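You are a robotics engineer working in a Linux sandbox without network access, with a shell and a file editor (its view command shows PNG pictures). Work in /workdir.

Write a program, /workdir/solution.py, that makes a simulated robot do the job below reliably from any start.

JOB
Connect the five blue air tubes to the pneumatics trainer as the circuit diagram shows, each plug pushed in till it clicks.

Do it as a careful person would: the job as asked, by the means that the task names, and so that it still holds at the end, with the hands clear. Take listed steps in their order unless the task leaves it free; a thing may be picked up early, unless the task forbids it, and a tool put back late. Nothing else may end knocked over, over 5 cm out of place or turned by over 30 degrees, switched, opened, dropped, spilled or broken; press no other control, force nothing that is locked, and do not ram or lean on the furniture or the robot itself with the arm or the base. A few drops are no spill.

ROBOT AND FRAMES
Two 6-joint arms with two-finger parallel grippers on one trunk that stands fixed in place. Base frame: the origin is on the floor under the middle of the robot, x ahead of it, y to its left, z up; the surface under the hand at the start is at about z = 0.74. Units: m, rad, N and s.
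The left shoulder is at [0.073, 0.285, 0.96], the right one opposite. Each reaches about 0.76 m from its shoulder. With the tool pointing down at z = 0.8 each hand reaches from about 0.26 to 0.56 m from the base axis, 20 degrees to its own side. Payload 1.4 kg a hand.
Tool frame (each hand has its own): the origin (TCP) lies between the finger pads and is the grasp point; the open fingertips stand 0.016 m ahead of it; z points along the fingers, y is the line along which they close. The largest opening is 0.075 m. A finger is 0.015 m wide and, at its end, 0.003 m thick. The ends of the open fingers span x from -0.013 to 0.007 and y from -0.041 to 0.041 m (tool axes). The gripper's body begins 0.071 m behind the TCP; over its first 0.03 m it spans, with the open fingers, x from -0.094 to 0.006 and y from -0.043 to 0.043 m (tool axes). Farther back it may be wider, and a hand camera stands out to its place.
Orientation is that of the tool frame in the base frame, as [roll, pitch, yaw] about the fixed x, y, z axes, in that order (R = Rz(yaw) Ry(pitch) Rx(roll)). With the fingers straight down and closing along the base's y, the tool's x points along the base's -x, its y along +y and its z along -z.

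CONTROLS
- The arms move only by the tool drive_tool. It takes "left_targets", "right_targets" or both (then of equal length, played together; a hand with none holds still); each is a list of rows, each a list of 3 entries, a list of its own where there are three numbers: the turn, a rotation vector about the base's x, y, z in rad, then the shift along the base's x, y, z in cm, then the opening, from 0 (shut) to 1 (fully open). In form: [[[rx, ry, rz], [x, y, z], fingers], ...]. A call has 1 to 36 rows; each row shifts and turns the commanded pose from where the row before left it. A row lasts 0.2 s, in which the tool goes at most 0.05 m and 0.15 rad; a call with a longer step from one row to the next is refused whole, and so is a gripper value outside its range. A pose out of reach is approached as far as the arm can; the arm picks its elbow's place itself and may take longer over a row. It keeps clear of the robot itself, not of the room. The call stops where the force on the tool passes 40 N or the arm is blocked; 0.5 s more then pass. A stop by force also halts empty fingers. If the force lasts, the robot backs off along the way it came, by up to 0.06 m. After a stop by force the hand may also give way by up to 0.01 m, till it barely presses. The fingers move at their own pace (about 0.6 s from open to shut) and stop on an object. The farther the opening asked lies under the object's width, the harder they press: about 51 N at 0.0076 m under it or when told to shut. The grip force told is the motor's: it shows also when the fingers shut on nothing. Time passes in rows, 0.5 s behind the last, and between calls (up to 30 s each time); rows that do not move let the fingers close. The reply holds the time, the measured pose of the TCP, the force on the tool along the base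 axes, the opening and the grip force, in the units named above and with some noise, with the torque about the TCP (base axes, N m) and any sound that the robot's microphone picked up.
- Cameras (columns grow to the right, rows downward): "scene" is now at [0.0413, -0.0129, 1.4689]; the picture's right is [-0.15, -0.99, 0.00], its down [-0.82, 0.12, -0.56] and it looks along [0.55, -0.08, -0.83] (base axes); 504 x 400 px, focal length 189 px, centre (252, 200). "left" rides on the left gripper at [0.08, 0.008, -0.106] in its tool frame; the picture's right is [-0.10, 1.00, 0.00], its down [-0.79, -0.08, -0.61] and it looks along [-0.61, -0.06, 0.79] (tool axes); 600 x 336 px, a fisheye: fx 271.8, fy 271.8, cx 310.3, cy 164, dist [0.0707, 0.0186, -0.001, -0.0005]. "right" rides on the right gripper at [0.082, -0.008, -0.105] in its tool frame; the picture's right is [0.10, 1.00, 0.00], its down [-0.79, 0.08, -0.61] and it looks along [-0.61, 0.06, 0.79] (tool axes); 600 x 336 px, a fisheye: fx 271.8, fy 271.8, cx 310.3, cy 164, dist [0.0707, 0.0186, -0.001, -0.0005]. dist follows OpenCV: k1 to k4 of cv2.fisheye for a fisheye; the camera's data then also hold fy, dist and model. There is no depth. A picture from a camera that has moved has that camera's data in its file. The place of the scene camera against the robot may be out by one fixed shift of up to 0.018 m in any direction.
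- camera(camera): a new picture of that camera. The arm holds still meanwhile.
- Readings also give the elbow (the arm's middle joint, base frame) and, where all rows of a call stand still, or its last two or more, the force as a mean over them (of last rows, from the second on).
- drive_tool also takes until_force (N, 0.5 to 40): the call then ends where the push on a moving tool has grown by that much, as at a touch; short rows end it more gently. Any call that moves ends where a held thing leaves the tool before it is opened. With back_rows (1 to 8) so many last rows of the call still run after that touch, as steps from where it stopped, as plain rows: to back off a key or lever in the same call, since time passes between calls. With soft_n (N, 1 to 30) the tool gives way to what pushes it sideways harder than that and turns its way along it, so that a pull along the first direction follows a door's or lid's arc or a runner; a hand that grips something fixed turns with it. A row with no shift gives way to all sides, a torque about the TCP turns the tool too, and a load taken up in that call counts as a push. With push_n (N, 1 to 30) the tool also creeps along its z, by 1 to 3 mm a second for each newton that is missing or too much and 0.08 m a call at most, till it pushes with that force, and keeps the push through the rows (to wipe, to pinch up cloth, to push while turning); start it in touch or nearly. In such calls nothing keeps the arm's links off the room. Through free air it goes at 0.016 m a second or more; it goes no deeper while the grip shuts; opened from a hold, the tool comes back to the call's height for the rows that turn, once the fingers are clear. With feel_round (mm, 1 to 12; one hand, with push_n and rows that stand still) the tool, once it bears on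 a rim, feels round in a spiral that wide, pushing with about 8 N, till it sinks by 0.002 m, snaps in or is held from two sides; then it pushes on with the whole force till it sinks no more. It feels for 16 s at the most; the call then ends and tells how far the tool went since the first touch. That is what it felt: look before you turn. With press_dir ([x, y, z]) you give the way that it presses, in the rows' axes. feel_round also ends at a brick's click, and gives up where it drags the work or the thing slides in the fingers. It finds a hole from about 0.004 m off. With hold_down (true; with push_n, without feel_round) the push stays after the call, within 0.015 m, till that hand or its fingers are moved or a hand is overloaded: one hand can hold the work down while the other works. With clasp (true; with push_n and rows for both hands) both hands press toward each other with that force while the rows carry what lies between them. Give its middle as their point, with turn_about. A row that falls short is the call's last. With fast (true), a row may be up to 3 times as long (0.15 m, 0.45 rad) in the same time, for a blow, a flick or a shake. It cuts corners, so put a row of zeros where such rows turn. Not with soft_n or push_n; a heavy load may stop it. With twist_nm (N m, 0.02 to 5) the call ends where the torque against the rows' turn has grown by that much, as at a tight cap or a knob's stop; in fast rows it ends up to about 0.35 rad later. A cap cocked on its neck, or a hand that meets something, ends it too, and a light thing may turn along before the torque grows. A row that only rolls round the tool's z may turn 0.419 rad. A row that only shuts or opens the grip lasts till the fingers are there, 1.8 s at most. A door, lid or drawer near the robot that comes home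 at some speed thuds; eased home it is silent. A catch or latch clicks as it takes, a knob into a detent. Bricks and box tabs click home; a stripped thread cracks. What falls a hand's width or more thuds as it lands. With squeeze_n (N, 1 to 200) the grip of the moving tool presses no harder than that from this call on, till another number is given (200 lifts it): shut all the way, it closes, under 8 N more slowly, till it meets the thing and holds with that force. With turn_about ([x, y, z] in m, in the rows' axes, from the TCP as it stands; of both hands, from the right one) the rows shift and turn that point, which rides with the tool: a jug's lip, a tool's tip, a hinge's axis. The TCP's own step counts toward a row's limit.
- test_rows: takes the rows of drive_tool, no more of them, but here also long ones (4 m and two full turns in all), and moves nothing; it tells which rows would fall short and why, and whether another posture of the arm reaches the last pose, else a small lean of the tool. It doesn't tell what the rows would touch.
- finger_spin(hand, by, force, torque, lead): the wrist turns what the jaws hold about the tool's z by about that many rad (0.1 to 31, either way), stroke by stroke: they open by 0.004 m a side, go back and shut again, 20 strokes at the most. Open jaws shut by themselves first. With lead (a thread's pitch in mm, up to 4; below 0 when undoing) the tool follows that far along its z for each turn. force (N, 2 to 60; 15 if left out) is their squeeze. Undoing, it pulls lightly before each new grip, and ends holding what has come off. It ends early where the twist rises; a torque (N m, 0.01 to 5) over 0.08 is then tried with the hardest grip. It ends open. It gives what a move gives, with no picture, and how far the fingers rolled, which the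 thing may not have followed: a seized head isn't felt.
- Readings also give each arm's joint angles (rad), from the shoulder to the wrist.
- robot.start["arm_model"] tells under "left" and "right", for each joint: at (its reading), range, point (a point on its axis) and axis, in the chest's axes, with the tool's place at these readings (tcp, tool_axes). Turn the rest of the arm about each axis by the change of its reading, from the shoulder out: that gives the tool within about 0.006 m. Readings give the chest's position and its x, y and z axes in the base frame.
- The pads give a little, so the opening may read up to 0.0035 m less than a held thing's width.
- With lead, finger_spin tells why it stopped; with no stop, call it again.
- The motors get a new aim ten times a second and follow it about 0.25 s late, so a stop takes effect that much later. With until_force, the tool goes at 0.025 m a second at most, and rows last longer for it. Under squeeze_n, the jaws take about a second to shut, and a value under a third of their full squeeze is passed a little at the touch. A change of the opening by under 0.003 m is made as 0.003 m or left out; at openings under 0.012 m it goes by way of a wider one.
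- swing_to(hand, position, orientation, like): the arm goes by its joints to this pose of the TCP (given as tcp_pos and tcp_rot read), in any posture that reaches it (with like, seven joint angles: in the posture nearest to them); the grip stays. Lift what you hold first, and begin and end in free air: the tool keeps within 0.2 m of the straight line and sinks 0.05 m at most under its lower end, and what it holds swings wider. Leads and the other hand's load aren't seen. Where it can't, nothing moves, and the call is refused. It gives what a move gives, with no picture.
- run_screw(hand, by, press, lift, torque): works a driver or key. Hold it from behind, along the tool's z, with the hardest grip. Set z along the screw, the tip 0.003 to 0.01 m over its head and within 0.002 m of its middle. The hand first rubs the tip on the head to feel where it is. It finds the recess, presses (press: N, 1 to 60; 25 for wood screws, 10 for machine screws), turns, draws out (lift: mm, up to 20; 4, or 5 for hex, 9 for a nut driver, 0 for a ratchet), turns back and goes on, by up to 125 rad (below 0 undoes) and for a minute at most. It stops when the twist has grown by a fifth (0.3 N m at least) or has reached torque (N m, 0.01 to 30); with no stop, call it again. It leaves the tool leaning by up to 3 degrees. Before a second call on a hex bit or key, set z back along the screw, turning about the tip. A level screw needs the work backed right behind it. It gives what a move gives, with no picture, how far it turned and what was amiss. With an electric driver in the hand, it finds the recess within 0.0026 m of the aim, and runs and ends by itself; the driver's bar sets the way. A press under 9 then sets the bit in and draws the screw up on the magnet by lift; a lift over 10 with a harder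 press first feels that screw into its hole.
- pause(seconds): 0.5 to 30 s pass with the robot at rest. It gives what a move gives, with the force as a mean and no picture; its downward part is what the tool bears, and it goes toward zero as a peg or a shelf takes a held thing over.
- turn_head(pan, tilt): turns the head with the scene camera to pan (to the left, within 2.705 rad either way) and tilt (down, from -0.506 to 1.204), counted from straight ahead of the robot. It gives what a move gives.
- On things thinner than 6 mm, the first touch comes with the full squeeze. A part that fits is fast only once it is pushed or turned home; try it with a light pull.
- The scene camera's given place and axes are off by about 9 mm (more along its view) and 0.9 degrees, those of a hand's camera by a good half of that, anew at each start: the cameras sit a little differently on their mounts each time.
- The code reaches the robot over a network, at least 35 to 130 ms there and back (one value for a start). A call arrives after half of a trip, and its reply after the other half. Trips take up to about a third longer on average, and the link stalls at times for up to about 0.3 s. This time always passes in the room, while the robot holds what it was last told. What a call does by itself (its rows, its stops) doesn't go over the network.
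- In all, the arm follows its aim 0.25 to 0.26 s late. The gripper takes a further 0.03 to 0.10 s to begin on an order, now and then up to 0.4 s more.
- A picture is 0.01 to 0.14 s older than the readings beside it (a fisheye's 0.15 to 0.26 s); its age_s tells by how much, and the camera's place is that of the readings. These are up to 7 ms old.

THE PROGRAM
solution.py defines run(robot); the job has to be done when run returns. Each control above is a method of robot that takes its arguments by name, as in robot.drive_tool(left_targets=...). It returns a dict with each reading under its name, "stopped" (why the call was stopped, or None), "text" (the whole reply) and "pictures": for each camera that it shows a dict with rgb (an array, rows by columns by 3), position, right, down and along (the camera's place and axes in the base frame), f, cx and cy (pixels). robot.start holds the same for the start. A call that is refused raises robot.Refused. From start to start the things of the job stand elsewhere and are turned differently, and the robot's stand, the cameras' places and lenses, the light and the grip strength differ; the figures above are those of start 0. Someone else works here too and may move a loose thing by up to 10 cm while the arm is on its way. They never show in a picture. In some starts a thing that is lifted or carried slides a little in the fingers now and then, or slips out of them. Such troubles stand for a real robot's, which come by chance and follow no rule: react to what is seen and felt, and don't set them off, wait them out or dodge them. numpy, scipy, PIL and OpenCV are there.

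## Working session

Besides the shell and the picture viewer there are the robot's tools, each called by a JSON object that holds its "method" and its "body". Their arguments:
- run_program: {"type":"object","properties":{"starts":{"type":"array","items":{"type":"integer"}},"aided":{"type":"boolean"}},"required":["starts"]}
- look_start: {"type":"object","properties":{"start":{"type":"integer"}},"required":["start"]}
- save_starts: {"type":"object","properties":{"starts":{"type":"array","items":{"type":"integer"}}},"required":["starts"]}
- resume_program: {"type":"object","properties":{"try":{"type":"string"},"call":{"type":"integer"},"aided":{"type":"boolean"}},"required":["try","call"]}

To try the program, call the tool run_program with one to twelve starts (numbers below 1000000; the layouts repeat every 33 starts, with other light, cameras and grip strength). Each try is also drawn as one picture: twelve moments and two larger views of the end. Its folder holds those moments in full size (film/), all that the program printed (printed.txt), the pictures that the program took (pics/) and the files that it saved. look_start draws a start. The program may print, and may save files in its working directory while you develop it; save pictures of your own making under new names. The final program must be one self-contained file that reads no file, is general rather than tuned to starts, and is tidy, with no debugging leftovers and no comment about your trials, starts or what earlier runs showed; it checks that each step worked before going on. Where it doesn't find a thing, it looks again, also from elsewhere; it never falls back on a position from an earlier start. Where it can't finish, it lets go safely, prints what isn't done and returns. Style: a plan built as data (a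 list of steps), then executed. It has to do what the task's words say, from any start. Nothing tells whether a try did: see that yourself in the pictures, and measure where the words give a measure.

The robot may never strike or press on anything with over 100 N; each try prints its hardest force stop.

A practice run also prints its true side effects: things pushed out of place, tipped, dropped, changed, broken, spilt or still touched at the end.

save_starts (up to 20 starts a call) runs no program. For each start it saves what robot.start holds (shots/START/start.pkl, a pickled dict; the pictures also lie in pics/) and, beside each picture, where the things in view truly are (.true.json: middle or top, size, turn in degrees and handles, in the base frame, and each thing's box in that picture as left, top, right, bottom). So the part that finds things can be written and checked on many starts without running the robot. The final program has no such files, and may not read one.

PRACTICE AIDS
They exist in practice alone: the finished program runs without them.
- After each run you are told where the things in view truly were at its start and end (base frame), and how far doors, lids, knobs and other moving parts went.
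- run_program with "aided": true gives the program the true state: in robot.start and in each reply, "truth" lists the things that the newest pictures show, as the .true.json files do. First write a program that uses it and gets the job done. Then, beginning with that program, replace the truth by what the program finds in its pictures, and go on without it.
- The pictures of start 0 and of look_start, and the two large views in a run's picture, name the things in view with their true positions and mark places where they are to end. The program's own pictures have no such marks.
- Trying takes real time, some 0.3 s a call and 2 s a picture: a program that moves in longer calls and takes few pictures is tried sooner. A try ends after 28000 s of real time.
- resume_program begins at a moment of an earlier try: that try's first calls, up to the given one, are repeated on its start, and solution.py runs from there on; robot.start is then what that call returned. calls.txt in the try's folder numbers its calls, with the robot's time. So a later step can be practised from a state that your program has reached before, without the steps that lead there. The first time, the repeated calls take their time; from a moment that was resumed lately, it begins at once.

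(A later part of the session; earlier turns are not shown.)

```bash
cd /workdir; cat src/5_job.py
```

```text
# ---------------------------------------------------------------- the job

TILTS = {0.3: 0.1, 0.45: 0.0, 0.6: 0.15}
DRAG_TILTS = {0.0: 0.0, 0.35: 0.1}
SURVEY_VIEWS = ((0.12, 0.07, 0.17, 0.05), (0.23, 0.09, 0.18, -0.1),
                (0.23, -0.08, 0.18, -0.1), (0.12, -0.06, 0.17, 0.05))
CARRY_HEIGHT = 0.065
DRAG_COST = 1.3
ATTEMPTS = 12
TIME_LIMIT = 3000


def describe(pair):
    return " to ".join(PORT_NAMES[port] for port in sorted(pair))


@dataclass
class Wish:
    """A plug that might go into a port next, and the places to which it could be dragged first.

    A tube that hangs off the table is hoisted on the way there.
    """
    plug: Plug
    port: int
    cost: float
    places: list
    doubt: float = 0.0
    hoist: bool = False


class Job:
    """What is known of the trainer and the tubes, and the actions that the plan's steps call."""

    def __init__(self, robot):
        self.robot = robot
        self.arms = [Arm(robot, side) for side in ("left", "right")]
        self.calibration = None
        self.circuit = None
        self.studies = []
        self.seated = set()
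        self.busy = None
        self.tilts = {}

    @property
    def trainer(self):
        return self.calibration.trainer

    def is_done(self, pair):
        return set(pair) <= self.seated

    def missing(self):
        return [pair for pair in self.circuit if not self.is_done(pair)]

    def landmarks(self):
        """Which ports and dots may serve to place a picture."""
        return np.array([port not in self.seated for port in range(len(PORTS))]
                        + [self.circuit is None] * len(DOTS))

    def use(self, arm):
        """Give the table to one arm; the other waits at the side."""
        if self.busy not in (None, arm):
            self.busy.park()
        self.busy = arm

    def before_trainer(self, distance, y, height, tilt, yaw=0.0):
        """A hand pose at a distance from the ports, a base y and a height over the table."""
        origin = self.trainer[:3, 3]
        heading = self.calibration.values[3]
        x = origin[0] - np.tan(heading) * (y - origin[1]) - distance
        return hand_pose([x, y, origin[2] - PORT_HEIGHT + height], tilt, heading + yaw)

    def locate_trainer(self):
        for arm in self.arms:
            arm.park()
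        for pan, tilt in ((0, 0.95), (0.25, 0.85), (-0.25, 0.85), (0, 0.7)):
            self.robot.turn_head(pan=pan, tilt=tilt)
            self.robot.pause(seconds=0.5)
            trainer = find_trainer(Shot(self.robot.camera(camera="scene")["pictures"]["scene"]))
            if trainer is not None:
                self.calibration = Calibration(trainer, {arm.side: arm.chain.usual for arm in self.arms})
                self.studies = []
                for arm in self.arms:
                    arm.calibration, arm.play = self.calibration, np.zeros(6)
                return
        raise Trouble("the trainer is not to be seen")

    def study(self, arm):
        """A picture of the trainer and the diagram, which is kept."""
        self.studies.append(arm.look(self.landmarks()))
        return self.studies[-1]

    def calibrate(self, arm):
        """Look at the trainer from far and near, and at the hand's own fingertips."""
        self.use(arm)
        inner = 0.04 * arm.sign
        outer = np.clip(apply(self.trainer, PORTS[0 if arm.sign > 0 else -1])[1], -0.42, 0.42)
        middle, inward = (inner + outer) / 2, -arm.sign
        views = [(0.17, middle, 0.25, 0.5, 0.15 * inward), (0.13, inner, 0.26, 0.95, 0),
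                 (0.14, outer, 0.13, 0.45, 0.4 * inward), (0.07, outer, 0.07, 0.45, 0),
                 (0.07, middle, 0.07, 0.35, -0.15 * inward), (0.09, inner, 0.07, 0.55, 0.1 * inward),
                 (0.20, middle, 0.07, 0.3, -0.35 * inward)]
        spare = [(0.2, middle, 0.2, 0.1, 0), (0.1, middle, 0.2, 0.7, 0.3 * inward),
                 (0.15, outer, 0.25, 0.2, 0.3 * inward)]
        backdrop, good = 0, 0
        for number, view in enumerate(views + spare):
            if number >= len(views) and good >= len(views) - 1 and arm.side in self.calibration.fingertips:
                break
            target = self.before_trainer(*view)
            if arm.room(target) < 0 or (view[2] < 0.1 and good < 2):
                debug("skip view", number, arm.room(target))
                continue
            arm.travel(target)
            shot = self.study(arm)
            good += len(shot.sighting.landmarks) >= 3
            backdrop = np.maximum(backdrop, shot.rgb.mean(-1))
            tips = find_fingertips(shot, backdrop, arm.camera_in_tool)
            if tips is not None and good:
                self.calibration.add_fingertips(arm.side, shot, arm.camera_in_tool, tips)
        if good < 4 or arm.side not in self.calibration.fingertips:
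            raise Trouble(f"the {arm.side} camera could not be calibrated")
        self.calibration.realign(self.studies, self.landmarks())

    def read_circuit(self):
        for y, height, tilt in ((0.1, 0.28, 0.9), (0.0, 0.32, 0.8), (0.2, 0.24, 1.0), (None, 0, 0)):
            shots = [shot for shot in self.studies if sum(mark >= len(PORTS) for mark in shot.sighting.landmarks) >= 4]
            for shot in shots:
                self.calibration.place(shot)
            self.circuit = read_diagram(shots, self.calibration.board)
            if self.circuit or y is None:
                break
            for arm in self.arms:
                self.use(arm)
                arm.travel(self.before_trainer(0.12, y * arm.sign, height, tilt))
                self.study(arm)
        if not self.circuit:
            raise Trouble("the diagram cannot be read")

    # ------------------------------------------------------------ looking

    def port_frame(self, port):
        return self.trainer @ pose(PORTS[port])

    def arm_for(self, y):
        if self.busy is not None and y * self.busy.sign > -0.04:
            return self.busy
        return self.arms[0 if y > 0 else 1]

    def gaze(self, arm, distance, y, height, tilt):
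        """A picture from the given place, or from as near to it as the arm gets."""
        for back in np.arange(0, 1.01, 0.1):
            target = self.before_trainer(distance + back * (0.2 - distance), y + back * (0.25 * arm.sign - y),
                                         height, tilt + 0.4 * back)
            if arm.room(target, elbow=0.7) > 0.05:
                break
        arm.travel(target)
        return arm.look(self.landmarks())

    def look_around(self, y):
        """Pictures of the table about a base y; a port that twice shows no plug home counts as free."""
        arm = self.arm_for(y)
        self.use(arm)
        arm.rise()
        outermost = self.port_frame(0 if arm.sign > 0 else -1)[1, 3] * arm.sign - 0.04
        outward = np.clip(arm.sign * y, 0.0, max(outermost, 0.1))
        doubtful = {port for port in self.seated if abs(self.port_frame(port)[1, 3] - y) < 0.3}
        for shift in (0.0, 0.03):
            shots = [self.gaze(arm, distance, (outward + aside + shift) * arm.sign, height, tilt)
                     for distance, aside, height, tilt in SURVEY_VIEWS]
            doubtful = {port for port in doubtful if has_come_out(shots, seat_of(self.calibration, port))}
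            if not doubtful:
                break
        if doubtful: debug("CAME OUT", doubtful)
        self.seated -= doubtful
        return shots

    def survey(self, y):
        shots = self.look_around(y)
        scene = Scene(shots, self.calibration, self.seated, [pair for pair in self.circuit if self.is_done(pair)])
        debug_scene(scene)
        return scene

    def inspect(self):
        """Look at every port once more."""
        for port in (7, 2):
            self.look_around(self.port_frame(port)[1, 3])

    # ------------------------------------------------------------ choosing

    def tilts_at(self, arm, port):
        """The tilts with which an arm can push a plug into a port, with their costs."""
        if (arm, port) not in self.tilts:
            rooms = {tilt: arm.room(self.port_frame(port) @ hand_pose([-0.022, 0, 0.011], tilt), elbow=0.6)
                     for tilt in TILTS}
            self.tilts[arm, port] = {tilt: TILTS[tilt] + 4 * max(0.4 - room, 0)
                                     for tilt, room in rooms.items() if room > 0.12}
        return self.tilts[arm, port]

    def landing(self, first, second, spread):
        """Where the free plug lies when its tube runs from the first port in a bow spread by an angle."""
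        side = np.sign(PORT_Y[second] - PORT_Y[first])
        place = [-0.004 - 0.13 * spread, PORT_Y[first] + side * (TUBE_SPAN + 0.07 * spread), PLUG_RADIUS]
        return Plug(apply(self.calibration.table, place), self.calibration.values[3] + side * spread, 0.0)

    def new_tube_wishes(self, scene, pair):
        """Each end of each loose tube, for the port on its side; the leftmost tube is best."""
        free = [plug for plug in scene.loose if scene.is_unused(plug)]
        middles = [np.mean([scene.curve(end)[:15, 1].mean() for end in (plug, scene.partner.get(plug, plug))])
                   for plug in free]
        for plug, middle in zip(free, middles):
            first, second = sorted(pair, reverse=not scene.is_left_end(plug))
            drag = (self.port_frame(first)[1, 3] - plug.centre[1]) * np.sign(second - first)
            obstacles = scene.obstacles(plug, whole_tube=True)
            landings = [self.landing(first, second, np.clip(spread + 8 * drag, 0.1, 1.1)) for spread in (0.2, 0.5)]
            cost = (np.mean([min(crowding(other, obstacles, scene.table), 1.5) for other in landings])
                    + 3 * abs(drag) + 20 * (max(middles) - middle)
                    + 2 * (plug not in scene.partner) + 5 * max(0.5 - plug.score, 0))
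            turned = plug.yaw - np.clip(plug.yaw, -1.2, 1.2) * (abs(plug.yaw) > 0.6)
            y = apply(inverse(scene.table), plug.centre)[1]
            hangs = plug not in scene.partner and apply(inverse(scene.table), scene.curve(plug)[-1])[0] < -0.26
            places = [Plug(apply(scene.table, [x, y + aside, PLUG_RADIUS]), turned, 0.0)
                      for x in ((-0.05,) if hangs else (-0.05, -0.09, -0.13)) for aside in np.linspace(-0.12, 0.12, 9)]
            yield Wish(plug, first, cost, places, doubt=8.0 * hangs, hoist=hangs)

    def other_end_wishes(self, scene, first, second):
        """The free end of the tube that is in the first port."""
        plug = scene.partner.get(scene.seated[first])
        certainty = scene.certainty(scene.seated[first])
        debug("certainty", certainty)
        debug_partner(scene, scene.seated[first], plug)
        if plug:
            places = [self.landing(first, second, spread) for spread in np.linspace(0, 1.2, 9)]
            yield Wish(plug, second, 0.0, places, doubt=0.6 * max(8 - certainty, 0))

    def direct_grasps(self, scene, wish):
        obstacles = scene.obstacles(wish.plug)
        for arm in self.arms:
            grasp = best_grasp(arm, wish.plug, obstacles, scene.table, self.tilts_at(arm, wish.port))
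            if grasp:
                grasp.port = wish.port
                grasp.cost += wish.cost + wish.doubt + 0.2 * (arm is not self.busy)
                yield grasp

    def dragging_grasps(self, scene, wish):
        """Grasps on the plug or its tube that drag the plug to a better place."""
        plug, obstacles = wish.plug, scene.obstacles(wish.plug)
        places = []
        for place in wish.places:
            if np.linalg.norm(place.centre - plug.centre) > 0.022:
                reached = any(self.tilts_at(arm, wish.port) and arm.room(Grasp(arm, place).hand) > 0.05
                              for arm in self.arms)
                distance = abs(place.centre[1] - self.port_frame(wish.port)[1, 3])
                cost = crowding(place, obstacles, scene.table) + (2 * distance if reached else 2 + 10 * distance)
                places.append((cost, place))
        handles = [plug] + [handle for handle, _, _ in scene.handles(plug, 0.024, 0.174)]
        for handle, arm in itertools.product(handles, self.arms):
            grasp = best_grasp(arm, handle, obstacles, scene.table, DRAG_TILTS, [-0.01 * (handle is plug)])
            if grasp is None:
                continue
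            goals = []
            for cost, place in places:
                turn = turn_about(plug.centre, wrapped(place.yaw - plug.yaw) * Z_AXIS)
                goal = shifted(turn @ grasp.hand, (place.centre - plug.centre) * [1, 1, 0] + 0.004 * Z_AXIS)
                goals.append((cost + drag_cost(grasp.hand, goal, obstacles), goal))
            for cost, goal in sorted(goals, key=lambda entry: entry[0])[:5]:
                top = shifted(goal @ pose(turn=rotation(-0.8 * Y_AXIS)), [0, 0.1 * arm.sign, 0.38])
                way = [top, shifted(goal, 0.015 * Z_AXIS)] if wish.hoist else [goal]
                if min(map(arm.room, way)) > 0.02:
                    grasp.way = [shifted(grasp.hand, 0.006 * Z_AXIS)] + way
                    grasp.cost += wish.cost + cost + 14 * np.linalg.norm(handle.centre - plug.centre)
                    yield grasp
                    break

    def fetching_grasps(self, scene, first, second):
        """Grasps far out on the first port's tube that lift its unseen end and lay it before the ports."""
        plug, side = scene.seated[first], np.sign(PORT_Y[second] - PORT_Y[first])
        obstacles = scene.obstacles(plug)
        for (handle, length, heading), arm in itertools.product(scene.handles(plug, 0.15, 0.28), self.arms):
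            grasp = best_grasp(arm, handle, obstacles, scene.table, DRAG_TILTS, [0.0])
            place = apply(scene.table, [-0.13, PORT_Y[first] + side * (length - 0.13), PLUG_RADIUS + 0.012])
            top = place + [0.02, 0, 0.08]
            cost = 25 * abs(length - 0.25) + crowding(Plug(place, side * np.pi / 2, 0.0), obstacles, scene.table)
            for limit in (1.6, 1.2, 0.8) if grasp else ():
                angle = np.clip(wrapped(side * 0.8 - heading), -limit, limit)
                turned = turn_about(handle.centre, angle * Z_AXIS) @ grasp.hand
                way = [shifted(grasp.hand, 0.02 * Z_AXIS), shifted(turned, top - handle.centre),
                       shifted(turned, place - handle.centre)]
                if min(map(arm.room, way)) > 0.02:
                    grasp.way = way
                    grasp.cost += cost - limit
                    yield grasp
                    break

    def choose(self, scene, pair, tried, may_fetch):
        """The best next grasp for a pair of ports; those like the ones already tried cost more."""
        def cost(grasp):
            alike = [other for other in tried if (other.port is None) == (grasp.port is None)]
            near = sum(np.linalg.norm(other.plug.centre - grasp.plug.centre) < 0.012 for other in alike)
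            return grasp.cost + 1.5 * near + (grasp.port is None) * (DRAG_COST + 0.7 * len(alike))

        started = pair[0] in self.seated
        wishes = list(self.other_end_wishes(scene, *pair) if started else self.new_tube_wishes(scene, pair))
        grasps = [grasp for wish in wishes for grasp in self.direct_grasps(scene, wish)]
        for wish in sorted(wishes, key=lambda wish: wish.cost)[:3]:
            if wish.cost + DRAG_COST < min(map(cost, grasps), default=np.inf):
                grasps += self.dragging_grasps(scene, wish)
        if started and may_fetch and not grasps:
            grasps += self.fetching_grasps(scene, *pair)
        debug("options", [(g.arm.side[0], g.port, round(float(g.plug.centre[1]), 3), round(float(cost(g)), 1)) for g in sorted(grasps, key=cost)[:5]])
        return min(grasps, key=cost, default=None)

    # ------------------------------------------------------------ handling

    def reach_for(self, grasp, scene):
        """Bring the open fingers round the grasp's plug or tube; a plug is measured anew on the way."""
        arm, shots = grasp.arm, scene.shots
        arm.opening = grasp.gap / FULL_OPENING
        if arm is not self.busy:
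            self.use(arm)
            x, y = apply(inverse(scene.table), grasp.plug.centre)[0], grasp.plug.centre[1]
            shots = [self.gaze(arm, 0.08 - x, y + aside * arm.sign, 0.15, 0.0) for aside in (0.08, -0.06)]
        hover = grasp.hand @ pose(-0.04 * Z_AXIS)
        arm.travel(shifted(hover, 0.06 * Z_AXIS), hover)
        close_up = arm.look(self.landmarks())
        if grasp.plug in scene.loose:
            plug = fit_plug(shots + [close_up], grasp.plug, scene.table[2, 3])
            still_there = plug_scores([close_up], np.r_[plug.centre, plug.yaw, plug.pitch][None], 2.5)[0]
            debug("refit", (plug.centre - grasp.plug.centre) * 1e3, plug.score, still_there, debug_error(plug.frame))
            if still_there[[DARK, BRASS]].max() < 0.2:
                raise Trouble("the plug is no longer where it was seen")
            grasp.plug = plug
        hand = grasp.hand
        arm.approach(hand @ pose(-0.012 * Z_AXIS), 0.012 * hand[:3, 2], grasp.gap / 2 - PLUG_RADIUS - 0.002)
        arm.glide(shifted(arm.to_read(hand), arm.aim_off), stride=0.005, rest=1)
        debug("at grasp", difference(hand, arm.true) * 1e3)

    def drag(self, grasp):
        grasp.arm.grip(0.003)
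        debug("closed on tube", grasp.arm.gap)
        if grasp.arm.gap < 0.004:
            raise Trouble("the fingers did not close on the tube")
        grasp.arm.carry(*grasp.way)

    def close_on(self, grasp):
        """Grip the plug; returns its frame in the tool's."""
        grasp.arm.grip(0.0)
        debug("closed", grasp.arm.gap, difference(grasp.hand, grasp.arm.true) * 1e3)
        if not grasp.arm.holds_plug:
            raise Trouble("the fingers did not close on the plug")
        held = inverse(grasp.arm.true) @ grasp.plug.frame
        return pose(held[:3, 3] * [1, 0, 1], rotation(np.arctan2(-held[2, 0], held[0, 0]) * Y_AXIS))

    def hand_for(self, held, port, tip):
        """The tool's pose that puts the held plug's tip at a place in a port's frame."""
        return self.port_frame(port) @ pose(tip - PLUG_TIP * X_AXIS) @ inverse(held)

    def see_held(self, arm, held, weights):
        shot = arm.look(self.landmarks(), holding=True)
        frame, scores = fit_held_plug(shot, arm.true @ held, weights)
        debug("held", arm.gap, debug_error(arm.true @ held), debug_error(frame), scores)
        if not arm.holds_plug or scores.max() < 0.4:
            raise Trouble("the plug has slipped")
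        return inverse(arm.true) @ frame

    def over_table(self, port):
        """The hand's pose in which the held plug is seen against the table."""
        place = apply(self.port_frame(port), [-0.14, 0, CARRY_HEIGHT + 0.015 - PORT_HEIGHT])
        return hand_pose(place, 0.3, self.calibration.values[3])

    def present(self, arm, held, port):
        """See how the plug sits in the fingers, then bring it before the port."""
        for _ in range(3):
            arm.carry(self.over_table(port))
            arm.glide(rest=1)
            held = self.see_held(arm, held, [0.4, 0.25, 0.35])
            arm.carry(self.hand_for(held, port, [-0.035, 0, 0.012]))
            arm.travel(self.hand_for(held, port, [-0.012, 0, 0]), stride=0.015)
            again = self.see_held(arm, held, [0, 0.4, 0.6])
            if np.linalg.norm(apply(again, COLLAR * X_AXIS) - apply(held, COLLAR * X_AXIS)) < 0.002:
                break
        return held

    def push_home(self, arm, held, port):
        """Push firmly, and once more if the plug moved in without a click; tells whether it clicked."""
        along, clicks, start = self.port_frame(port)[:3, 0], arm.clicks, arm.read
        for force in (22, 26):
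            ran = arm.press(shifted(arm.read, 0.003 * along), apply(held, PLUG_TIP * X_AXIS), along,
                            [5, force, force, force, 5])
            debug("pulse", force, (arm.read - start)[:3, 3] * 1e3, arm.clicks > clicks)
            if arm.clicks > clicks or not ran or (arm.read - start)[:3, 3] @ along < 0.001:
                break
        return arm.clicks > clicks

    def insert(self, arm, held, port):
        """Feel for the port's mouth and push; tells whether the plug clicked."""
        frame, tip, clicks = self.port_frame(port), apply(held, PLUG_TIP * X_AXIS), arm.clicks
        along = frame[:3, 0]

        def tip_place():
            return apply(inverse(frame) @ arm.true, tip)

        search = TipSearch(unit(tip_place() - (inverse(frame) @ arm.true @ arm.camera_in_tool)[:3, 3]))
        for _ in range(4):
            aim = search.best_aim()
            arm.approach(self.hand_for(held, port, aim - 0.002 * X_AXIS), 0.010 * along, 0.001, 3)
            arm.press(arm.to_read(self.hand_for(held, port, aim)), tip, along, [1.5, 3, 5, 5])
            touch = tip_place()
            search.touched(touch)
            debug("probe", aim * 1e3, touch * 1e3, search.chance(touch))
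            if search.chance(touch) > 0.35:
                self.push_home(arm, held, port)
                search.missed(touch)
            if arm.clicks == clicks:
                arm.glide(arm.read, shifted(arm.read, -(0.015 + max(tip_place()[0], 0)) * along), stride=0.02)
            if arm.clicks > clicks:
                return True
            if not arm.holds_plug:
                raise Trouble("the plug has slipped")
            arm.travel(self.hand_for(held, port, aim - 0.012 * X_AXIS))
        return False

    def deliver(self, grasp):
        """Take the plug to its port and push it home; if that fails it is laid back where it was."""
        arm, port, table = grasp.arm, grasp.port, self.calibration.table
        held = self.close_on(grasp)
        stands_in_port = np.linalg.norm(grasp.plug.centre - seat_of(self.calibration, port).centre) < 0.008
        if stands_in_port and self.push_home(arm, held, port):
            return
        x, _, height = apply(inverse(table), grasp.plug.centre)
        raised = shifted(arm.true, 0.015 * Z_AXIS if height < 0.035 else -0.025 * grasp.plug.axis)
        lifted = shifted(arm.true, [min(-0.05 - x, 0), 0, max(CARRY_HEIGHT - height, 0.02)])
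        try:
            arm.carry(raised, lifted)
            for _ in range(3):
                held = self.present(arm, held, port)
                if self.insert(arm, held, port):
                    return
            raise Trouble(f"the plug does not go into {PORT_NAMES[port]}")
        except Trouble:
            if arm.gap > 0.002:
                back = shifted(arm.read, min(-0.06 - apply(inverse(table), arm.true[:3, 3])[0], 0) * X_AXIS)
                arm.glide(back, arm.to_read(lifted), arm.to_read(shifted(raised, -0.01 * Z_AXIS)), stride=0.02)
            raise

    def let_go(self, arm, gap=0.024):
        arm.glide(arm.read, stride=0.02, rest=1)
        arm.grip(gap)
        arm.glide(arm.read @ pose(-0.05 * Z_AXIS), stride=0.02)
        arm.rise()

    def plug_in(self, pair):
        """Bring one more plug into one of the pair's ports."""
        started = self.seated & set(pair)
        pair = sorted(pair, key=lambda port: port not in started)
        home = self.landing(*pair, 0.0).centre[1] if started else apply(self.trainer, PORTS[pair].mean(0))[1]
        elsewhere = itertools.cycle([home - 0.08, home + 0.08] + ([home] if started else [-0.3, 0.3, 0.0]))
        y, tried, misses = home, [], 0
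        for _ in range(ATTEMPTS):
            if max(arm.clock for arm in self.arms) > TIME_LIMIT:
                raise Trouble("it takes too long")
            scene = self.survey(y)
            if self.seated & set(pair) != started:
                return
            grasp = self.choose(scene, pair, tried, may_fetch=misses > 0)
            if grasp is None:
                debug("no grasp")
                y, misses = next(elsewhere), misses + 1
                continue
            debug("GRASP", pair, grasp.arm.side, grasp.port, apply(inverse(scene.table), grasp.plug.centre), grasp.plug.yaw, grasp.tilt, grasp.place, grasp.gap, grasp.cost, grasp.way and (len(grasp.way), difference(grasp.hand, grasp.way[-1]).round(2)))
            if abs(grasp.plug.centre[1] - y) > 0.25:
                y = grasp.plug.centre[1]
                continue
            tried.append(grasp)
            try:
                self.reach_for(grasp, scene)
                if grasp.port is None:
                    self.drag(grasp)
                else:
                    self.deliver(grasp)
                    self.seated.add(grasp.port)
                    return
            except Trouble as trouble:
                debug("TROUBLE", trouble)
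                print(f"While connecting {describe(pair)}: {trouble}")
            finally:
                self.let_go(grasp.arm, min(grasp.gap, 0.024))
        raise Trouble("no plug could be brought in")

    def connect(self, pair):
        for _ in range(5):
            if self.is_done(pair):
                return
            self.plug_in(pair)
        if not self.is_done(pair):
            raise Trouble("the plugs do not stay in")
```

```bash
cd /workdir; cat src/6_plan.py src/3_arm.py
```

```text
# ---------------------------------------------------------------- the plan

ROUNDS = 3


@dataclass
class Step:
    name: str
    action: callable
    arguments: tuple = ()


def preparing_steps(job, arms):
    return ([Step("find the trainer", job.locate_trainer)]
            + [Step(f"calibrate the {arm.side} camera", job.calibrate, (arm,)) for arm in arms]
            + [Step("read the diagram", job.read_circuit)])


def connecting_steps(job):
    """The missing tubes from left to right, a short one before a long one that spans it."""
    return ([Step(f"connect {describe(pair)}", job.connect, (pair,)) for pair in sorted(job.missing(), key=max)]
            + [Step("inspect the plugs", job.inspect)])


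def leaving_steps(job):
    return [Step(f"clear the {arm.side} hand", arm.park) for arm in job.arms]


def execute(step, robot):
    """Carry out one step; tells whether it worked."""
    try:
        step.action(*step.arguments)
    except (Trouble, robot.Refused, ValueError) as reason:
        print(f"Could not {step.name}: {reason}")
        return False
    return True


def run(robot):
    job = Job(robot)
    debug_job(job)
    prepared = any(all(execute(step, robot) for step in preparing_steps(job, arms))
                   for arms in (job.arms, job.arms[::-1]))
    for _ in range(ROUNDS):
        if prepared and job.missing():
            for step in connecting_steps(job):
                execute(step, robot)
    for step in leaving_steps(job):
        execute(step, robot)
    if not prepared:
        print("Not done: no tube is connected.")
    elif job.missing():
        print("Not done:", ", ".join(map(describe, job.missing())))
    else:
        print("All five tubes are connected.")
# ---------------------------------------------------------------- the arms

class Arm:
    """One arm: keeps track of its commanded pose and moves it in true coordinates."""

    STIFFNESS = np.array([80, 80, 80, 11, 10, 10])
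    FRICTION_MISS = np.repeat([0.004, 0.02], 3)
    MAX_ROWS = 36

    def __init__(self, robot, side):
        self.robot, self.side = robot, side
        self.sign = 1 if side == "left" else -1
        chest = pose(robot.start["chest position"], orthonormal(robot.start["chest axes"]).T)
        self.chain = Chain(robot.start["arm_model"][side], chest)
        self.calibration = None
        self.play = np.zeros(6)
        self.aim_off = np.zeros(3)
        self.opening = 1.0
        self.clicks = 0
        self._note(robot.start)
        self.command = self.read
        self.camera_in_tool = inverse(self.read) @ Camera(robot.start["pictures"][side]).read_frame

    def _note(self, reply):
        roll, pitch, yaw = reply[f"{self.side}_tcp_rot"]
        turn = rotation(yaw * Z_AXIS) @ rotation(pitch * Y_AXIS) @ rotation(roll * X_AXIS)
        self.read = pose(reply[f"{self.side}_tcp_pos"], turn)
        self.angles = np.array(reply[f"{self.side}_joint angles"])[self.chain.live]
        self.gap = reply[f"{self.side}_opening"]
        self.clock = reply["clock"]
        self.clicks += "snap" in reply.get("text", "")

    def _bend(self, angles):
        if self.calibration is None:
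            return np.eye(4)
        return self.calibration.bend(self.side, self.chain.posture(angles), self.play)

    @property
    def true(self):
        return self._bend(self.angles) @ self.read

    @property
    def holds_plug(self):
        return self.opening == 0 and 0.008 < self.gap < 0.0125

    def to_read(self, target):
        """The reading at which the tool truly has the given pose."""
        read = target
        for _ in range(3):
            read = inverse(self._bend(self.chain.solve(read)[0])) @ target
        return read

    def room(self, target, elbow=0.3):
        """Least distance of a joint from its limits at a true pose; below 0 out of reach.

        The elbow counts as at its limit when it is bent by the given angle.
        """
        angles, error = self.chain.solve(inverse(self._bend(self.chain.solve(target)[0])) @ target)
        low, high = self.chain.limits.T
        margins = np.minimum(angles - np.r_[low[:2], elbow, low[3:]], high - angles)
        return margins.min() if error < 5e-4 else -1 - error

    def glide(self, *commands, stride=0.045, rest=0, ease=False):
        """Straight moves through commanded poses, then rows at rest; tells whether all ran."""
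        poses = [self.command]
        for command in commands:
            start, step = poses[-1], difference(poses[-1], command)
            count = int(max(np.linalg.norm(step[:3]) / stride, np.linalg.norm(step[3:]) / 0.145)) + 1
            poses += [advanced(start, step * (k + 1) / count) for k in range(count)]
        if ease:
            poses[-1:] = [advanced(poses[-2], share * difference(*poses[-2:])) for share in (0.6, 0.9, 1)]
        poses += poses[-1:] * rest
        steps = [difference(start, end) for start, end in zip(poses, poses[1:])]
        rows = [[step[3:].tolist(), (100 * step[:3]).tolist(), self.opening] for step in steps]
        for first in range(0, len(rows), self.MAX_ROWS):
            batch = rows[first:first + self.MAX_ROWS]
            reply = self.robot.drive_tool(**{f"{self.side}_targets": batch})
            self._note(reply)
            self.command = self.read if reply["stopped"] else poses[first + len(batch)]
            if reply["stopped"]:
                debug("stopped", self.side, reply["stopped"])
                return False
        return True

    def travel(self, *targets, stride=0.035):
        """Move through true poses in free air and come to rest gently.

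        A miss beyond what friction explains means that the command is not where it is thought to be.
        """
        reads = [self.to_read(target) for target in targets]
        for _ in range(5):
            if self.glide(*reads, stride=stride, rest=1, ease=True):
                miss = difference(reads[-1], self.read)
                excess = miss - np.clip(miss, -self.FRICTION_MISS, self.FRICTION_MISS)
                self.command = advanced(self.command, 0.7 * excess)
                if (abs(excess) < self.FRICTION_MISS).all():
                    return
                debug("resync", miss * 1e3)
            reads = reads[-1:]
        raise Trouble(f"the {self.side} hand does not get where it should")

    def carry(self, *targets):
        """Move what the hand holds in short stages, and no farther once it is lost or caught."""
        for target in targets:
            start, step = self.command, difference(self.command, self.to_read(target))
            count = int(max(np.linalg.norm(step[:3]) / 0.032, np.linalg.norm(step[3:]) / 0.28)) + 1
            for stage in range(1, count + 1):
                if not self.glide(advanced(start, step * stage / count), stride=0.017) or self.gap < 0.002:
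                    raise Trouble("the fingers have lost their hold")
                debug("  lag", (self.command - self.read)[:3, 3] * 1e3)
                if np.linalg.norm((self.command - self.read)[:3, 3]) > 0.02:
                    raise Trouble("the tube is caught")

    def approach(self, target, way, tolerance, tries=4):
        """Come to a true pose along the vector `way`, again if the tool ends off that line.

        The joints stick, so each try is aimed off by a part of the errors so far.
        """
        read, along = self.to_read(target), unit(way)
        for _ in range(tries):
            aim = shifted(read, self.aim_off)
            self.glide(shifted(aim, -way), stride=0.01)
            self.glide(aim, stride=0.004, rest=1)
            error = (read - self.read)[:3, 3]
            debug("  approach", error * 1e3)
            self.aim_off = np.clip(self.aim_off + 0.5 * error, -0.004, 0.004)
            if np.linalg.norm(np.cross(error, along)) < tolerance:
                return

    def press(self, read, point, along, forces):
        """Press with a point of the tool by aiming the soft joints past a read pose.

        The force runs through the given values, as fast as the rows allow; tells whether all ran.
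        """
        angles = self.chain.solve(read)[0]
        give = along @ self.chain.jacobian(angles, apply(read, point))[:3] / self.STIFFNESS
        base = inverse(self.chain.forward(angles)[0]) @ read

        def aim(force):
            return shifted(self.chain.forward(angles + force * give)[0] @ base, self.aim_off)

        step = difference(aim(0), aim(1))
        per_row = min(0.046 / np.linalg.norm(step[:3]), 0.14 / np.linalg.norm(step[3:]))
        ramps = [np.linspace(start, end, int(abs(end - start) / per_row) + 2)[1:]
                 for start, end in zip(forces, forces[1:])]
        return self.glide(*map(aim, np.concatenate([forces[:1], *ramps])), stride=0.049)

    def grip(self, width):
        self.opening = float(width / FULL_OPENING)
        self.glide(rest=2)

    def look(self, wanted, holding=False):
        """A picture of the hand camera, placed by the landmarks that it shows."""
        picture = self.robot.camera(camera=self.side)["pictures"][self.side]
        shot = Shot(picture)
        shot.sighting = Sighting(self.side, Camera(picture), self.chain.posture(self.angles))
        self.calibration.learn(shot, wanted)
        self.play = self.calibration.play(shot.sighting)
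        free = gripper_mask(shot, self.camera_in_tool @ self.calibration.mount(self.side), self.gap)
        shot.layers = colour_layers(shot, self.calibration.table, free)
        if holding:
            shot.layers[..., SEEN] = 1
        return shot

    def rise(self):
        """Straight up until the hand is clear of the trainer."""
        if self.true[2, 3] < TABLE_HEIGHT + 0.1:
            self.glide(shifted(self.read, (TABLE_HEIGHT + 0.12 - self.true[2, 3]) * Z_AXIS), stride=0.03)

    def park(self):
        self.rise()
        self.travel(hand_pose([0.27, 0.42 * self.sign, 1.0], 0.0))
```

```bash
cd /workdir; cat src/2_plugs.py
```

```text
# ---------------------------------------------------------------- plugs and tubes

DARK, BRASS, BLUE, SEEN = range(4)
LOOSE, HANGING, RIGID = range(3)
TRACE_STEP, LENGTH_SPREAD = 0.006, 0.004
SINGLE_COST = 25


def gripper_mask(shot, camera_in_tool, gap):
    """Which pixels the hand's own fingers and body leave free."""
    finger = np.array([[0.006, 0, 0.016], [-0.005, 0, 0.016], [-0.024, 0, -0.01], [-0.046, 0, -0.035],
                       [-0.046, 0, -0.07], [0.006, 0, -0.07], [0.006, 0.003, 0.016],
                       [0.006, 0.006, -0.01], [0.006, 0.025, -0.06], [0.006, 0.025, -0.07]])
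    body = list(itertools.product([0.006], np.linspace(-0.062, 0.062, 9), [-0.054, -0.12]))
    hidden = np.zeros(shot.rgb.shape[:2], np.uint8)
    for part in ((finger + [0, gap / 2, 0]) * [1, -1, 1], finger + [0, gap / 2, 0], body):
        cv2.fillConvexPoly(hidden, cv2.convexHull(np.int32(shot.pixels(part, camera_in_tool))), 1)
    return cv2.dilate(hidden, np.ones((7, 7), np.uint8)) == 0


def colour_layers(shot, table, free):
    """How dark, brassy and blue each pixel is against the table, and whether it is seen."""
    probes = plane_grid(table, (-0.28, -0.02), (-0.7, 0.1), 0.01)
    usable = shot.sample(free.astype(np.float32), probes) > 0.99
    samples = shot.sample(shot.rgb, probes[usable]) if usable.sum() > 20 else shot.rgb[free]
    ratio = shot.rgb / (np.median(samples, 0) + 1)
    warmth = (ratio[..., 0] - ratio[..., 2]) / (ratio.mean(-1) + 0.1)
    light = ratio.max(-1)
    around = cv2.morphologyEx(blurred(light, 1.5), cv2.MORPH_CLOSE, np.ones((41, 41), np.uint8))
    dark = (0.85 - light / np.clip(around, 0.55, 1.3)) / 0.5
    layers = np.dstack([dark, (warmth - 0.08) / 0.5, (-warmth - 0.08) / 0.75, free])
    return np.clip(layers, 0, 1).astype(np.float32)


def side_spots(places, radius, colour):
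    return [(place, radius, side * np.pi / 2, side, 0, colour) for place in places for side in (-1, 1)]


def arc_spots(place, radius, forward, colour, angles=(-0.7, -0.25, 0.25, 0.7)):
    return [(place, radius, angle, 0, forward, colour) for angle in angles]


# Spots on a plug's colour edges: place along the axis, radius, angle from the side
# that faces the camera, the edge's outward direction (sideways, forward), colour inside.
LYING_EDGES = np.array(side_spots(np.linspace(-0.009, 0.009, 4), PLUG_RADIUS, DARK)
                       + arc_spots(BODY_END, PLUG_RADIUS, 1, DARK)
                       + arc_spots(COLLAR_END, PLUG_RADIUS, -1, DARK)
                       + side_spots((-0.015, -0.019), COLLAR_RADIUS, BRASS)
                       + arc_spots(COLLAR_END, COLLAR_RADIUS, 1, BRASS)
                       + arc_spots(PLUG_REAR, TUBE_RADIUS, -1, BRASS, (-0.4, 0.4))
                       + side_spots((-0.026, -0.031, -0.036), TUBE_RADIUS, BLUE)
                       + arc_spots(PLUG_REAR, TUBE_RADIUS, 1, BLUE, (-0.4, 0.4)))
HELD_EDGES = np.array(arc_spots(BODY_END, PLUG_RADIUS, 1, DARK, (-0.6, -0.45, -0.3, 0.3, 0.45, 0.6))
                      + arc_spots(COLLAR_END, COLLAR_RADIUS, 1, BRASS, np.linspace(-0.6, 0.6, 6))
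                      + side_spots((-0.025,), TUBE_RADIUS, BLUE)
                      + arc_spots(PLUG_REAR, TUBE_RADIUS, 1, BLUE, np.linspace(-0.7, 0.7, 6)))


def edge_contrasts(shot, edges, centres, axes, reach):
    """Contrast and visibility of each edge spot for plugs at the given places.

    The colour is sampled `reach` pixels to either side of the edge.
    """
    place, radius, angle, sideways, forward, colour = edges.T
    sight = centres - shot.frame[:3, 3]
    width = np.minimum(reach * np.linalg.norm(sight, axis=1) / shot.focal[0], 0.003)
    across = unit(np.cross(axes, sight))
    basis = np.stack([axes, np.cross(axes, across), across, unit(np.cross(sight, across))], axis=1)
    spots = np.column_stack([place, radius * np.cos(angle), radius * np.sin(angle), 0 * place])
    normals = np.column_stack([0 * place, 0 * place, sideways, forward])
    spots, normals = centres[:, None] + spots @ basis, width[:, None, None] * (normals @ basis)
    inner, outer = shot.sample(shot.layers, np.array([spots - normals, spots + normals]))
    seen = inner[..., SEEN] * outer[..., SEEN]
    return (inner - outer)[:, np.arange(len(colour)), colour.astype(int)] * seen, seen


def plug_scores(shots, candidates, reach, edges=LYING_EDGES):
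    """How well plugs (x, y, z, yaw, pitch) match in each of their three colours."""
    centres, axes = candidates[:, :3], direction(candidates[:, 3], candidates[:, 4])
    contrast, seen = np.sum([edge_contrasts(shot, edges, centres, axes, reach) for shot in shots], 0)
    groups = np.eye(3)[edges[:, 5].astype(int)]
    return contrast @ groups / np.maximum(seen @ groups, groups.sum(0))


def best_near(merit, start, spread, rounds=9, count=150):
    """Cross-entropy search; `merit` gets candidates and how far the search has come."""
    random = np.random.default_rng(0)
    mean, covariance = np.array(start, float), np.diag(np.square(spread))
    for stage in np.linspace(0, 1, rounds):
        candidates = np.vstack([mean, random.multivariate_normal(mean, covariance, count)])
        elite = candidates[np.argsort(-merit(candidates, stage))[:count // 8]]
        covariance = 0.2 * covariance + 0.8 * (elite - mean).T @ (elite - mean) / len(elite)
        mean = elite.mean(0)
    return mean


@dataclass(eq=False)
class Plug:
    centre: np.ndarray
    yaw: float
    pitch: float
    score: float = 0.0

    @property
    def axis(self):
        return direction(self.yaw, self.pitch)

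    @property
    def frame(self):
        """x along the plug, y level."""
        return pose(self.centre, rotation(self.yaw * Z_AXIS) @ rotation(-self.pitch * Y_AXIS))

    def at(self, places):
        return self.centre + np.multiply.outer(places, self.axis)


def fit_plug(shots, plug, table_z):
    """The plug's place refined by the pictures; lying flat on the table is a little preferred."""
    def merit(candidates, stage):
        lowest = candidates[:, 2] - 0.012 * abs(np.sin(candidates[:, 4])) - table_z - PLUG_RADIUS
        return (plug_scores(shots, candidates, 2.6 - 1.4 * stage) @ [0.5, 0.3, 0.2]
                - 3 * abs(lowest) - 0.05 * abs(candidates[:, 4]))

    best = best_near(merit, np.r_[plug.centre, plug.yaw, plug.pitch], [0.003, 0.003, 0.003, 0.12, 0.12])
    return Plug(best[:3], wrapped(best[3]), best[4], plug_scores(shots, best[None], 1.8).min())


def fit_held_plug(shot, expected, weights):
    """The plug between the fingers: it can only have slid or tipped in their plane.

    A picture hardly shows moves along its line of sight, so these are kept small.
    Returns the plug's frame and the scores of its three colours.
    """
    yaw, pitch = np.arctan2(expected[1, 0], expected[0, 0]), np.arcsin(expected[2, 0])
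    sight = unit(expected[:3, 3] - shot.frame[:3, 3]) @ expected[:3, [0, 2]]

    def placed(moves):
        centres = expected[:3, 3] + moves[:, :2] @ expected[:3, [0, 2]].T
        return np.column_stack([centres, np.full(len(moves), yaw), pitch + moves[:, 2]])

    def merit(moves, stage):
        surprise = np.log1p(np.square(moves / [0.002, 0.002, 0.06]).sum(1)) + (moves[:, :2] @ sight / 0.004) ** 2
        return plug_scores([shot], placed(moves), 5 - 3.5 * stage, HELD_EDGES) @ weights - 0.03 * surprise

    move = best_near(merit, np.zeros(3), [0.004, 0.004, 0.15], count=400)
    return (expected @ pose([move[0], 0, move[1]], rotation(-move[2] * Y_AXIS)),
            plug_scores([shot], placed(move[None]), 2.5, HELD_EDGES)[0])


def seat_of(calibration, port):
    """A plug as it sits in a port."""
    return Plug(apply(calibration.trainer, PORTS[port] + SEATED * X_AXIS), calibration.values[3], 0.0)


def has_come_out(shots, seat):
    """Whether the pictures show the seat empty, or its plug standing out."""
    offsets = np.array(list(itertools.product(np.arange(-0.012, 0.0031, 0.0005), np.arange(-2, 3) * 0.001, [0])))
    candidates = np.c_[apply(seat.frame, offsets), np.tile([seat.yaw, 0], (len(offsets), 1))]
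    scores = plug_scores(shots, candidates, 2.0) @ [0.3, 0.4, 0.3]
    views = sum(shot.sample(shot.layers, seat.at(COLLAR))[SEEN] for shot in shots)
    if views > 1.5 and (scores.max() < 0.35 or offsets[scores.argmax(), 0] < -0.003): debug("SEAT", seat.centre[1], -offsets[scores.argmax()] * 1e3, scores.max(), views)
    return views > 1.5 and (scores.max() < 0.16 or (scores.max() > 0.45 and offsets[scores.argmax(), 0] < -0.0045))


def find_plugs(shots, table, known=()):
    """All plugs on or a little over the table, found by their brass collars."""
    table_z, guesses = table[2, 3], []
    heights, yaws = (grid.ravel() for grid in np.meshgrid(
        table_z + np.array([0.006, 0.011, 0.017, 0.024, 0.032, 0.042]), np.radians(np.arange(0, 360, 12))))
    for shot in shots:
        origin = shot.frame[:3, 3]
        brass, blue = (blurred(shot.layers[..., colour] * shot.layers[..., SEEN], 2) for colour in (BRASS, BLUE))
        near_blue = cv2.dilate(blue, np.ones((25, 25), np.uint8)) > 0.25
        for ray in shot.rays(peaks(brass - blurred(brass, 6), (brass > 0.2) & near_blue, 9)[:40]):
            collars = origin + np.outer((heights + 0.003 - origin[2]) / min(ray[2], -0.05), ray)
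            if -0.42 < apply(inverse(table), collars[0])[0] < 0.08:
                candidates = np.column_stack([collars + 0.017 * direction(yaws) - 0.003 * Z_AXIS, yaws, 0 * yaws])
                scores = plug_scores(shots, candidates, 3.0)
                scores = scores.min(1) + scores.mean(1) - 3 * (heights - heights.min())
                best = candidates[scores.argmax()]
                guesses.append((Plug(best[:3], best[3], 0.0, scores.max()), origin, ray))
    plugs = list(known)
    for guess, origin, ray in sorted(guesses, key=lambda guess: -guess[0].score):
        collars = np.reshape([plug.at(COLLAR) for plug in plugs], (-1, 3))
        if guess.score > 0.25 and (np.linalg.norm(np.cross(collars - origin, ray), axis=1) > 0.008).all():
            plug = fit_plug(shots, guess, table_z)
            least = 0.3 if apply(inverse(table), plug.centre)[0] < 0 else 0.45
            if plug.score > least and (np.linalg.norm(collars - plug.at(COLLAR), axis=1) > 0.008).all():
                plugs.append(plug)
    return plugs[len(known):]


class TubeMap:
    """For each cell of the space over the table, how surely a tube passes through it."""

    CELL = np.array([0.002, 0.002, 0.003])

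    def __init__(self, shots, table):
        self.corner = table[:3, 3] + [-0.40, -0.85, TUBE_RADIUS]
        self.shape = np.array([225, 550, 44])
        self.layers = [(shot, np.dstack([blurred(shot.layers[..., BLUE], 1.0), shot.layers[..., SEEN]]))
                       for shot in shots]
        self.cells = np.full(self.shape, np.nan, np.float32)

    def at(self, points):
        """Values from 0 to 1; a place that no picture shows is given 0.5."""
        index = np.round((points - self.corner) / self.CELL).astype(int)
        inside = ((index >= 0) & (index < self.shape)).all(-1)
        flat = np.ravel_multi_index(np.moveaxis(index, -1, 0), self.shape, mode="clip")
        new = np.unique(flat[np.isnan(self.cells.flat[flat])])
        if len(new):
            self.cells.flat[new] = self.measure(
                self.corner + np.column_stack(np.unravel_index(new, self.shape)) * self.CELL)
        return self.cells.flat[flat] * inside

    def measure(self, points):
        blue, seen = np.moveaxis([shot.sample(layers, points) for shot, layers in self.layers], -1, 0)
        return np.exp(((seen * np.log(blue + 0.1)).sum(0) + 0.3 * np.log(0.5)) / (seen.sum(0) + 0.3)) / 1.1


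def follow_tube(tube_map, start, ends, beam=1200):
    """Cheapest smooth blue curves of a tube's length from one plug: {other plug: (cost, points)}.

    Under the key None is the curve that stays on blue the longest, wherever it ends.
    """
    step = TRACE_STEP
    turns, rises = np.array(list(itertools.product([0, -0.08, 0.08, -0.18, 0.18, -0.34, 0.34], [0, -0.12, 0.12]))
                            + list(itertools.product([0, -0.2, 0.2], [-0.28, 0.28]))).T
    places, costs = start.at([PLUG_REAR]), np.zeros(1)
    yaws, pitches, bends = np.array([start.yaw + np.pi]), np.array([-start.pitch]), np.zeros(1)
    floor, history, found = tube_map.corner[2], [], {}

    def path(index):
        points = []
        for earlier, links in history[::-1]:
            points.append(earlier[index])
            index = links[index]
        return np.array([start.at(PLUG_REAR)] + points[::-1])

    for count in range(1, int((TUBE_LENGTH + 0.02) / step)):
        parents = np.repeat(np.arange(len(costs)), len(turns))
        turn, rise = np.tile(turns, len(costs)), np.tile(rises, len(costs))
        yaws, pitches = yaws[parents] + turn, pitches[parents] + rise
        places = places[parents] + step * direction(yaws, pitches)
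        costs = (costs[parents] + 3 * turn ** 2 + 6 * (turn - bends[parents]) ** 2 + 5 * rise ** 2
                 + 2 * abs(places[:, 2] - floor) - np.log(tube_map.at(places) + 0.05))
        bends = 0.6 * bends[parents] + 0.4 * turn
        order = np.argsort(costs)[:6 * beam]
        order = order[costs[order] < costs[order[0]] + 25]
        cells = np.column_stack([places[order] / [0.0025, 0.0025, 0.004], yaws[order] / 0.12, pitches[order] / 0.2])
        keys = np.round(cells).astype(np.int64) @ 1000 ** np.arange(5)
        keep = order[np.sort(np.unique(keys, return_index=True)[1])[:beam]]
        places, costs, yaws, pitches, bends = (values[keep] for values in (places, costs, yaws, pitches, bends))
        history.append((places, parents[keep]))
        if count >= 8 and costs[0] - 0.65 * count < found.get(None, (np.inf,))[0]:
            found[None] = (costs[0] - 0.65 * count, path(0))
        for end in ends if count * step > TUBE_LENGTH - 0.03 else ():
            gap = end.at(PLUG_REAR) - places
            ahead = gap @ end.axis
            askew = wrapped(yaws + np.pi * (np.cos(pitches) < 0) - end.yaw)
            total = (costs + 0.3 * (TUBE_LENGTH / step - count) + ((gap ** 2).sum(1) - ahead ** 2) / 0.003 ** 2
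                     + (askew / 0.25) ** 2 + 100 * (abs(ahead) > step)
                     + ((count * step + ahead - TUBE_LENGTH) / LENGTH_SPREAD) ** 2)
            best = total.argmin()
            if total[best] < min(costs[best] + 50, found.get(end, (np.inf,))[0]):
                found[end] = (total[best], path(best))
    return found


def cheapest_matching(plugs, costs):
    """Total cost and pairs of the best matching; a plug may stay single at a price."""
    if not plugs:
        return 0.0, []
    first, *rest = plugs
    total, pairs = cheapest_matching(rest, costs)
    choices = [(total + SINGLE_COST, pairs)]
    for other in rest:
        if (first, other) in costs:
            total, pairs = cheapest_matching([plug for plug in rest if plug is not other], costs)
            choices.append((total + costs[first, other], pairs + [(first, other)]))
    return min(choices, key=lambda choice: choice[0])


class Scene:
    """The plugs and tubes that a few pictures show, and which plugs belong together."""

    def __init__(self, shots, calibration, seated, joined):
        self.shots, self.table = shots, calibration.table
        self.seated = {port: seat_of(calibration, port) for port in seated}
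        self.loose = find_plugs(shots, self.table, list(self.seated.values()))
        self.plugs = self.loose + list(self.seated.values())
        self.partner = {self.seated[a]: self.seated[b] for pair in joined for a, b in (pair, pair[::-1])}
        self.open_ends = [plug for plug in self.plugs if plug not in self.partner]
        tube_map = TubeMap(shots, self.table)
        self.traces = {}
        for plug in self.plugs:
            ends = [self.partner[plug]] if plug in self.partner else self.open_ends
            self.traces[plug] = follow_tube(tube_map, plug, [end for end in ends if end is not plug])
        costs = {pair: self.link_cost(*pair) for pair in itertools.permutations(self.open_ends, 2)}
        self.costs = {pair: cost for pair, cost in costs.items() if cost < 2 * SINGLE_COST}
        self.total, pairs = cheapest_matching(self.open_ends, self.costs)
        single = tuple(plug for plug in self.open_ends if not any(plug in pair for pair in pairs))
        if len(self.plugs) == len(PORTS) and len(single) == 2 and self.within_reach(*single):
            pairs.append(single)
        self.partner.update(pairs + [pair[::-1] for pair in pairs])

    def within_reach(self, one, other):
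        """Whether one tube could join two plugs of which one at least is loose."""
        apart = np.linalg.norm(one.at(PLUG_REAR) - other.at(PLUG_REAR))
        return apart < TUBE_LENGTH and (one in self.loose or other in self.loose)

    def is_unused(self, plug):
        """Whether a loose plug's other end is surely in no port."""
        if plug in self.partner:
            return self.partner[plug] in self.loose
        return not any(self.within_reach(plug, seat) for seat in self.seated.values() if seat not in self.partner)

    def link_cost(self, one, other):
        """How unlikely two plugs are the ends of one tube; a part of it may be hidden."""
        found = [self.traces[a][b][0] for a, b in ((one, other), (other, one)) if b in self.traces[a]]
        costs = [np.mean(found) + 4 * (2 - len(found))] if found else [np.inf]
        apart = np.linalg.norm(one.centre - other.centre)
        if apart < 0.15 and one in self.loose and other in self.loose and not found:
            costs.append(40 + 50 * abs(apart - TUBE_SPAN) + 3 * abs(wrapped(one.yaw - other.yaw)))
        count = round(TUBE_LENGTH / TRACE_STEP)
        first, second = (self.traces[plug][None][1][:count] for plug in (one, other))
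        overlap = max(len(first) + len(second) - count, 1)
        unseen = TRACE_STEP * (count + overlap - len(first) - len(second))
        if np.linalg.norm(first[-overlap:] - second[-overlap:][::-1], axis=1).mean() < unseen + 0.045:
            costs.append(42 + 20 * unseen)
        return min(costs)

    def certainty(self, plug):
        """How much dearer the best matching is in which this plug has another partner or none."""
        link = {plug, self.partner.get(plug)}
        others = {pair: cost for pair, cost in self.costs.items() if set(pair) != link}
        return cheapest_matching(self.open_ends, others)[0] - self.total

    def curve(self, plug):
        """The tube from a plug on, to its end if that was found."""
        traces = self.traces[plug]
        return traces.get(self.partner.get(plug), traces[None])[1]

    def is_left_end(self, plug):
        """Whether the tube's bow runs to the right, seen from behind the plug."""
        if plug in self.partner and self.partner[plug] not in self.traces[plug]:
            return apply(inverse(plug.frame), self.partner[plug].centre)[1] < 0
        steps = np.diff(self.curve(plug), axis=0)
        return wrapped(np.diff(np.arctan2(steps[:, 1], steps[:, 0]))).sum() > 0

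    def handles(self, plug, near, far):
        """Places to hold a plug's tube between two lengths of it, as made-up plugs.

        Each comes with its length, and the yaw in which the tube runs on from there.
        """
        curve = self.curve(plug)
        for k in range(round(near / TRACE_STEP), min(len(curve) - 2, round(far / TRACE_STEP)), 3):
            x, y, _ = curve[k + 2] - curve[k - 2]
            centre = np.r_[curve[k, :2], max(curve[k, 2] - 0.004, self.table[2, 3] + PLUG_RADIUS - 0.001)]
            for way in (1, -1):
                yield Plug(centre, np.arctan2(way * y, way * x), 0.0), k * TRACE_STEP, np.arctan2(y, x)

    def obstacles(self, plug, whole_tube=False):
        """Balls (x, y, z, radius, kind) of everything but a plug and its half, or all, of the tube."""
        balls = [np.zeros((0, 5))]
        for other in self.plugs:
            is_partner = other is self.partner.get(plug)
            if other is plug or (is_partner and whole_tube):
                continue
            is_loose = other in self.loose
            hangs = not is_loose and self.partner.get(other) not in self.loose
            balls.append([[*centre, PLUG_RADIUS, LOOSE if is_loose else RIGID]
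                          for centre in other.at(np.linspace(-0.017, 0.013, 7))])
            balls.append([[*centre, TUBE_RADIUS, HANGING if hangs else LOOSE]
                          for centre in self.curve(other)[:26 if is_partner else 36]])
        return np.vstack(balls)
```

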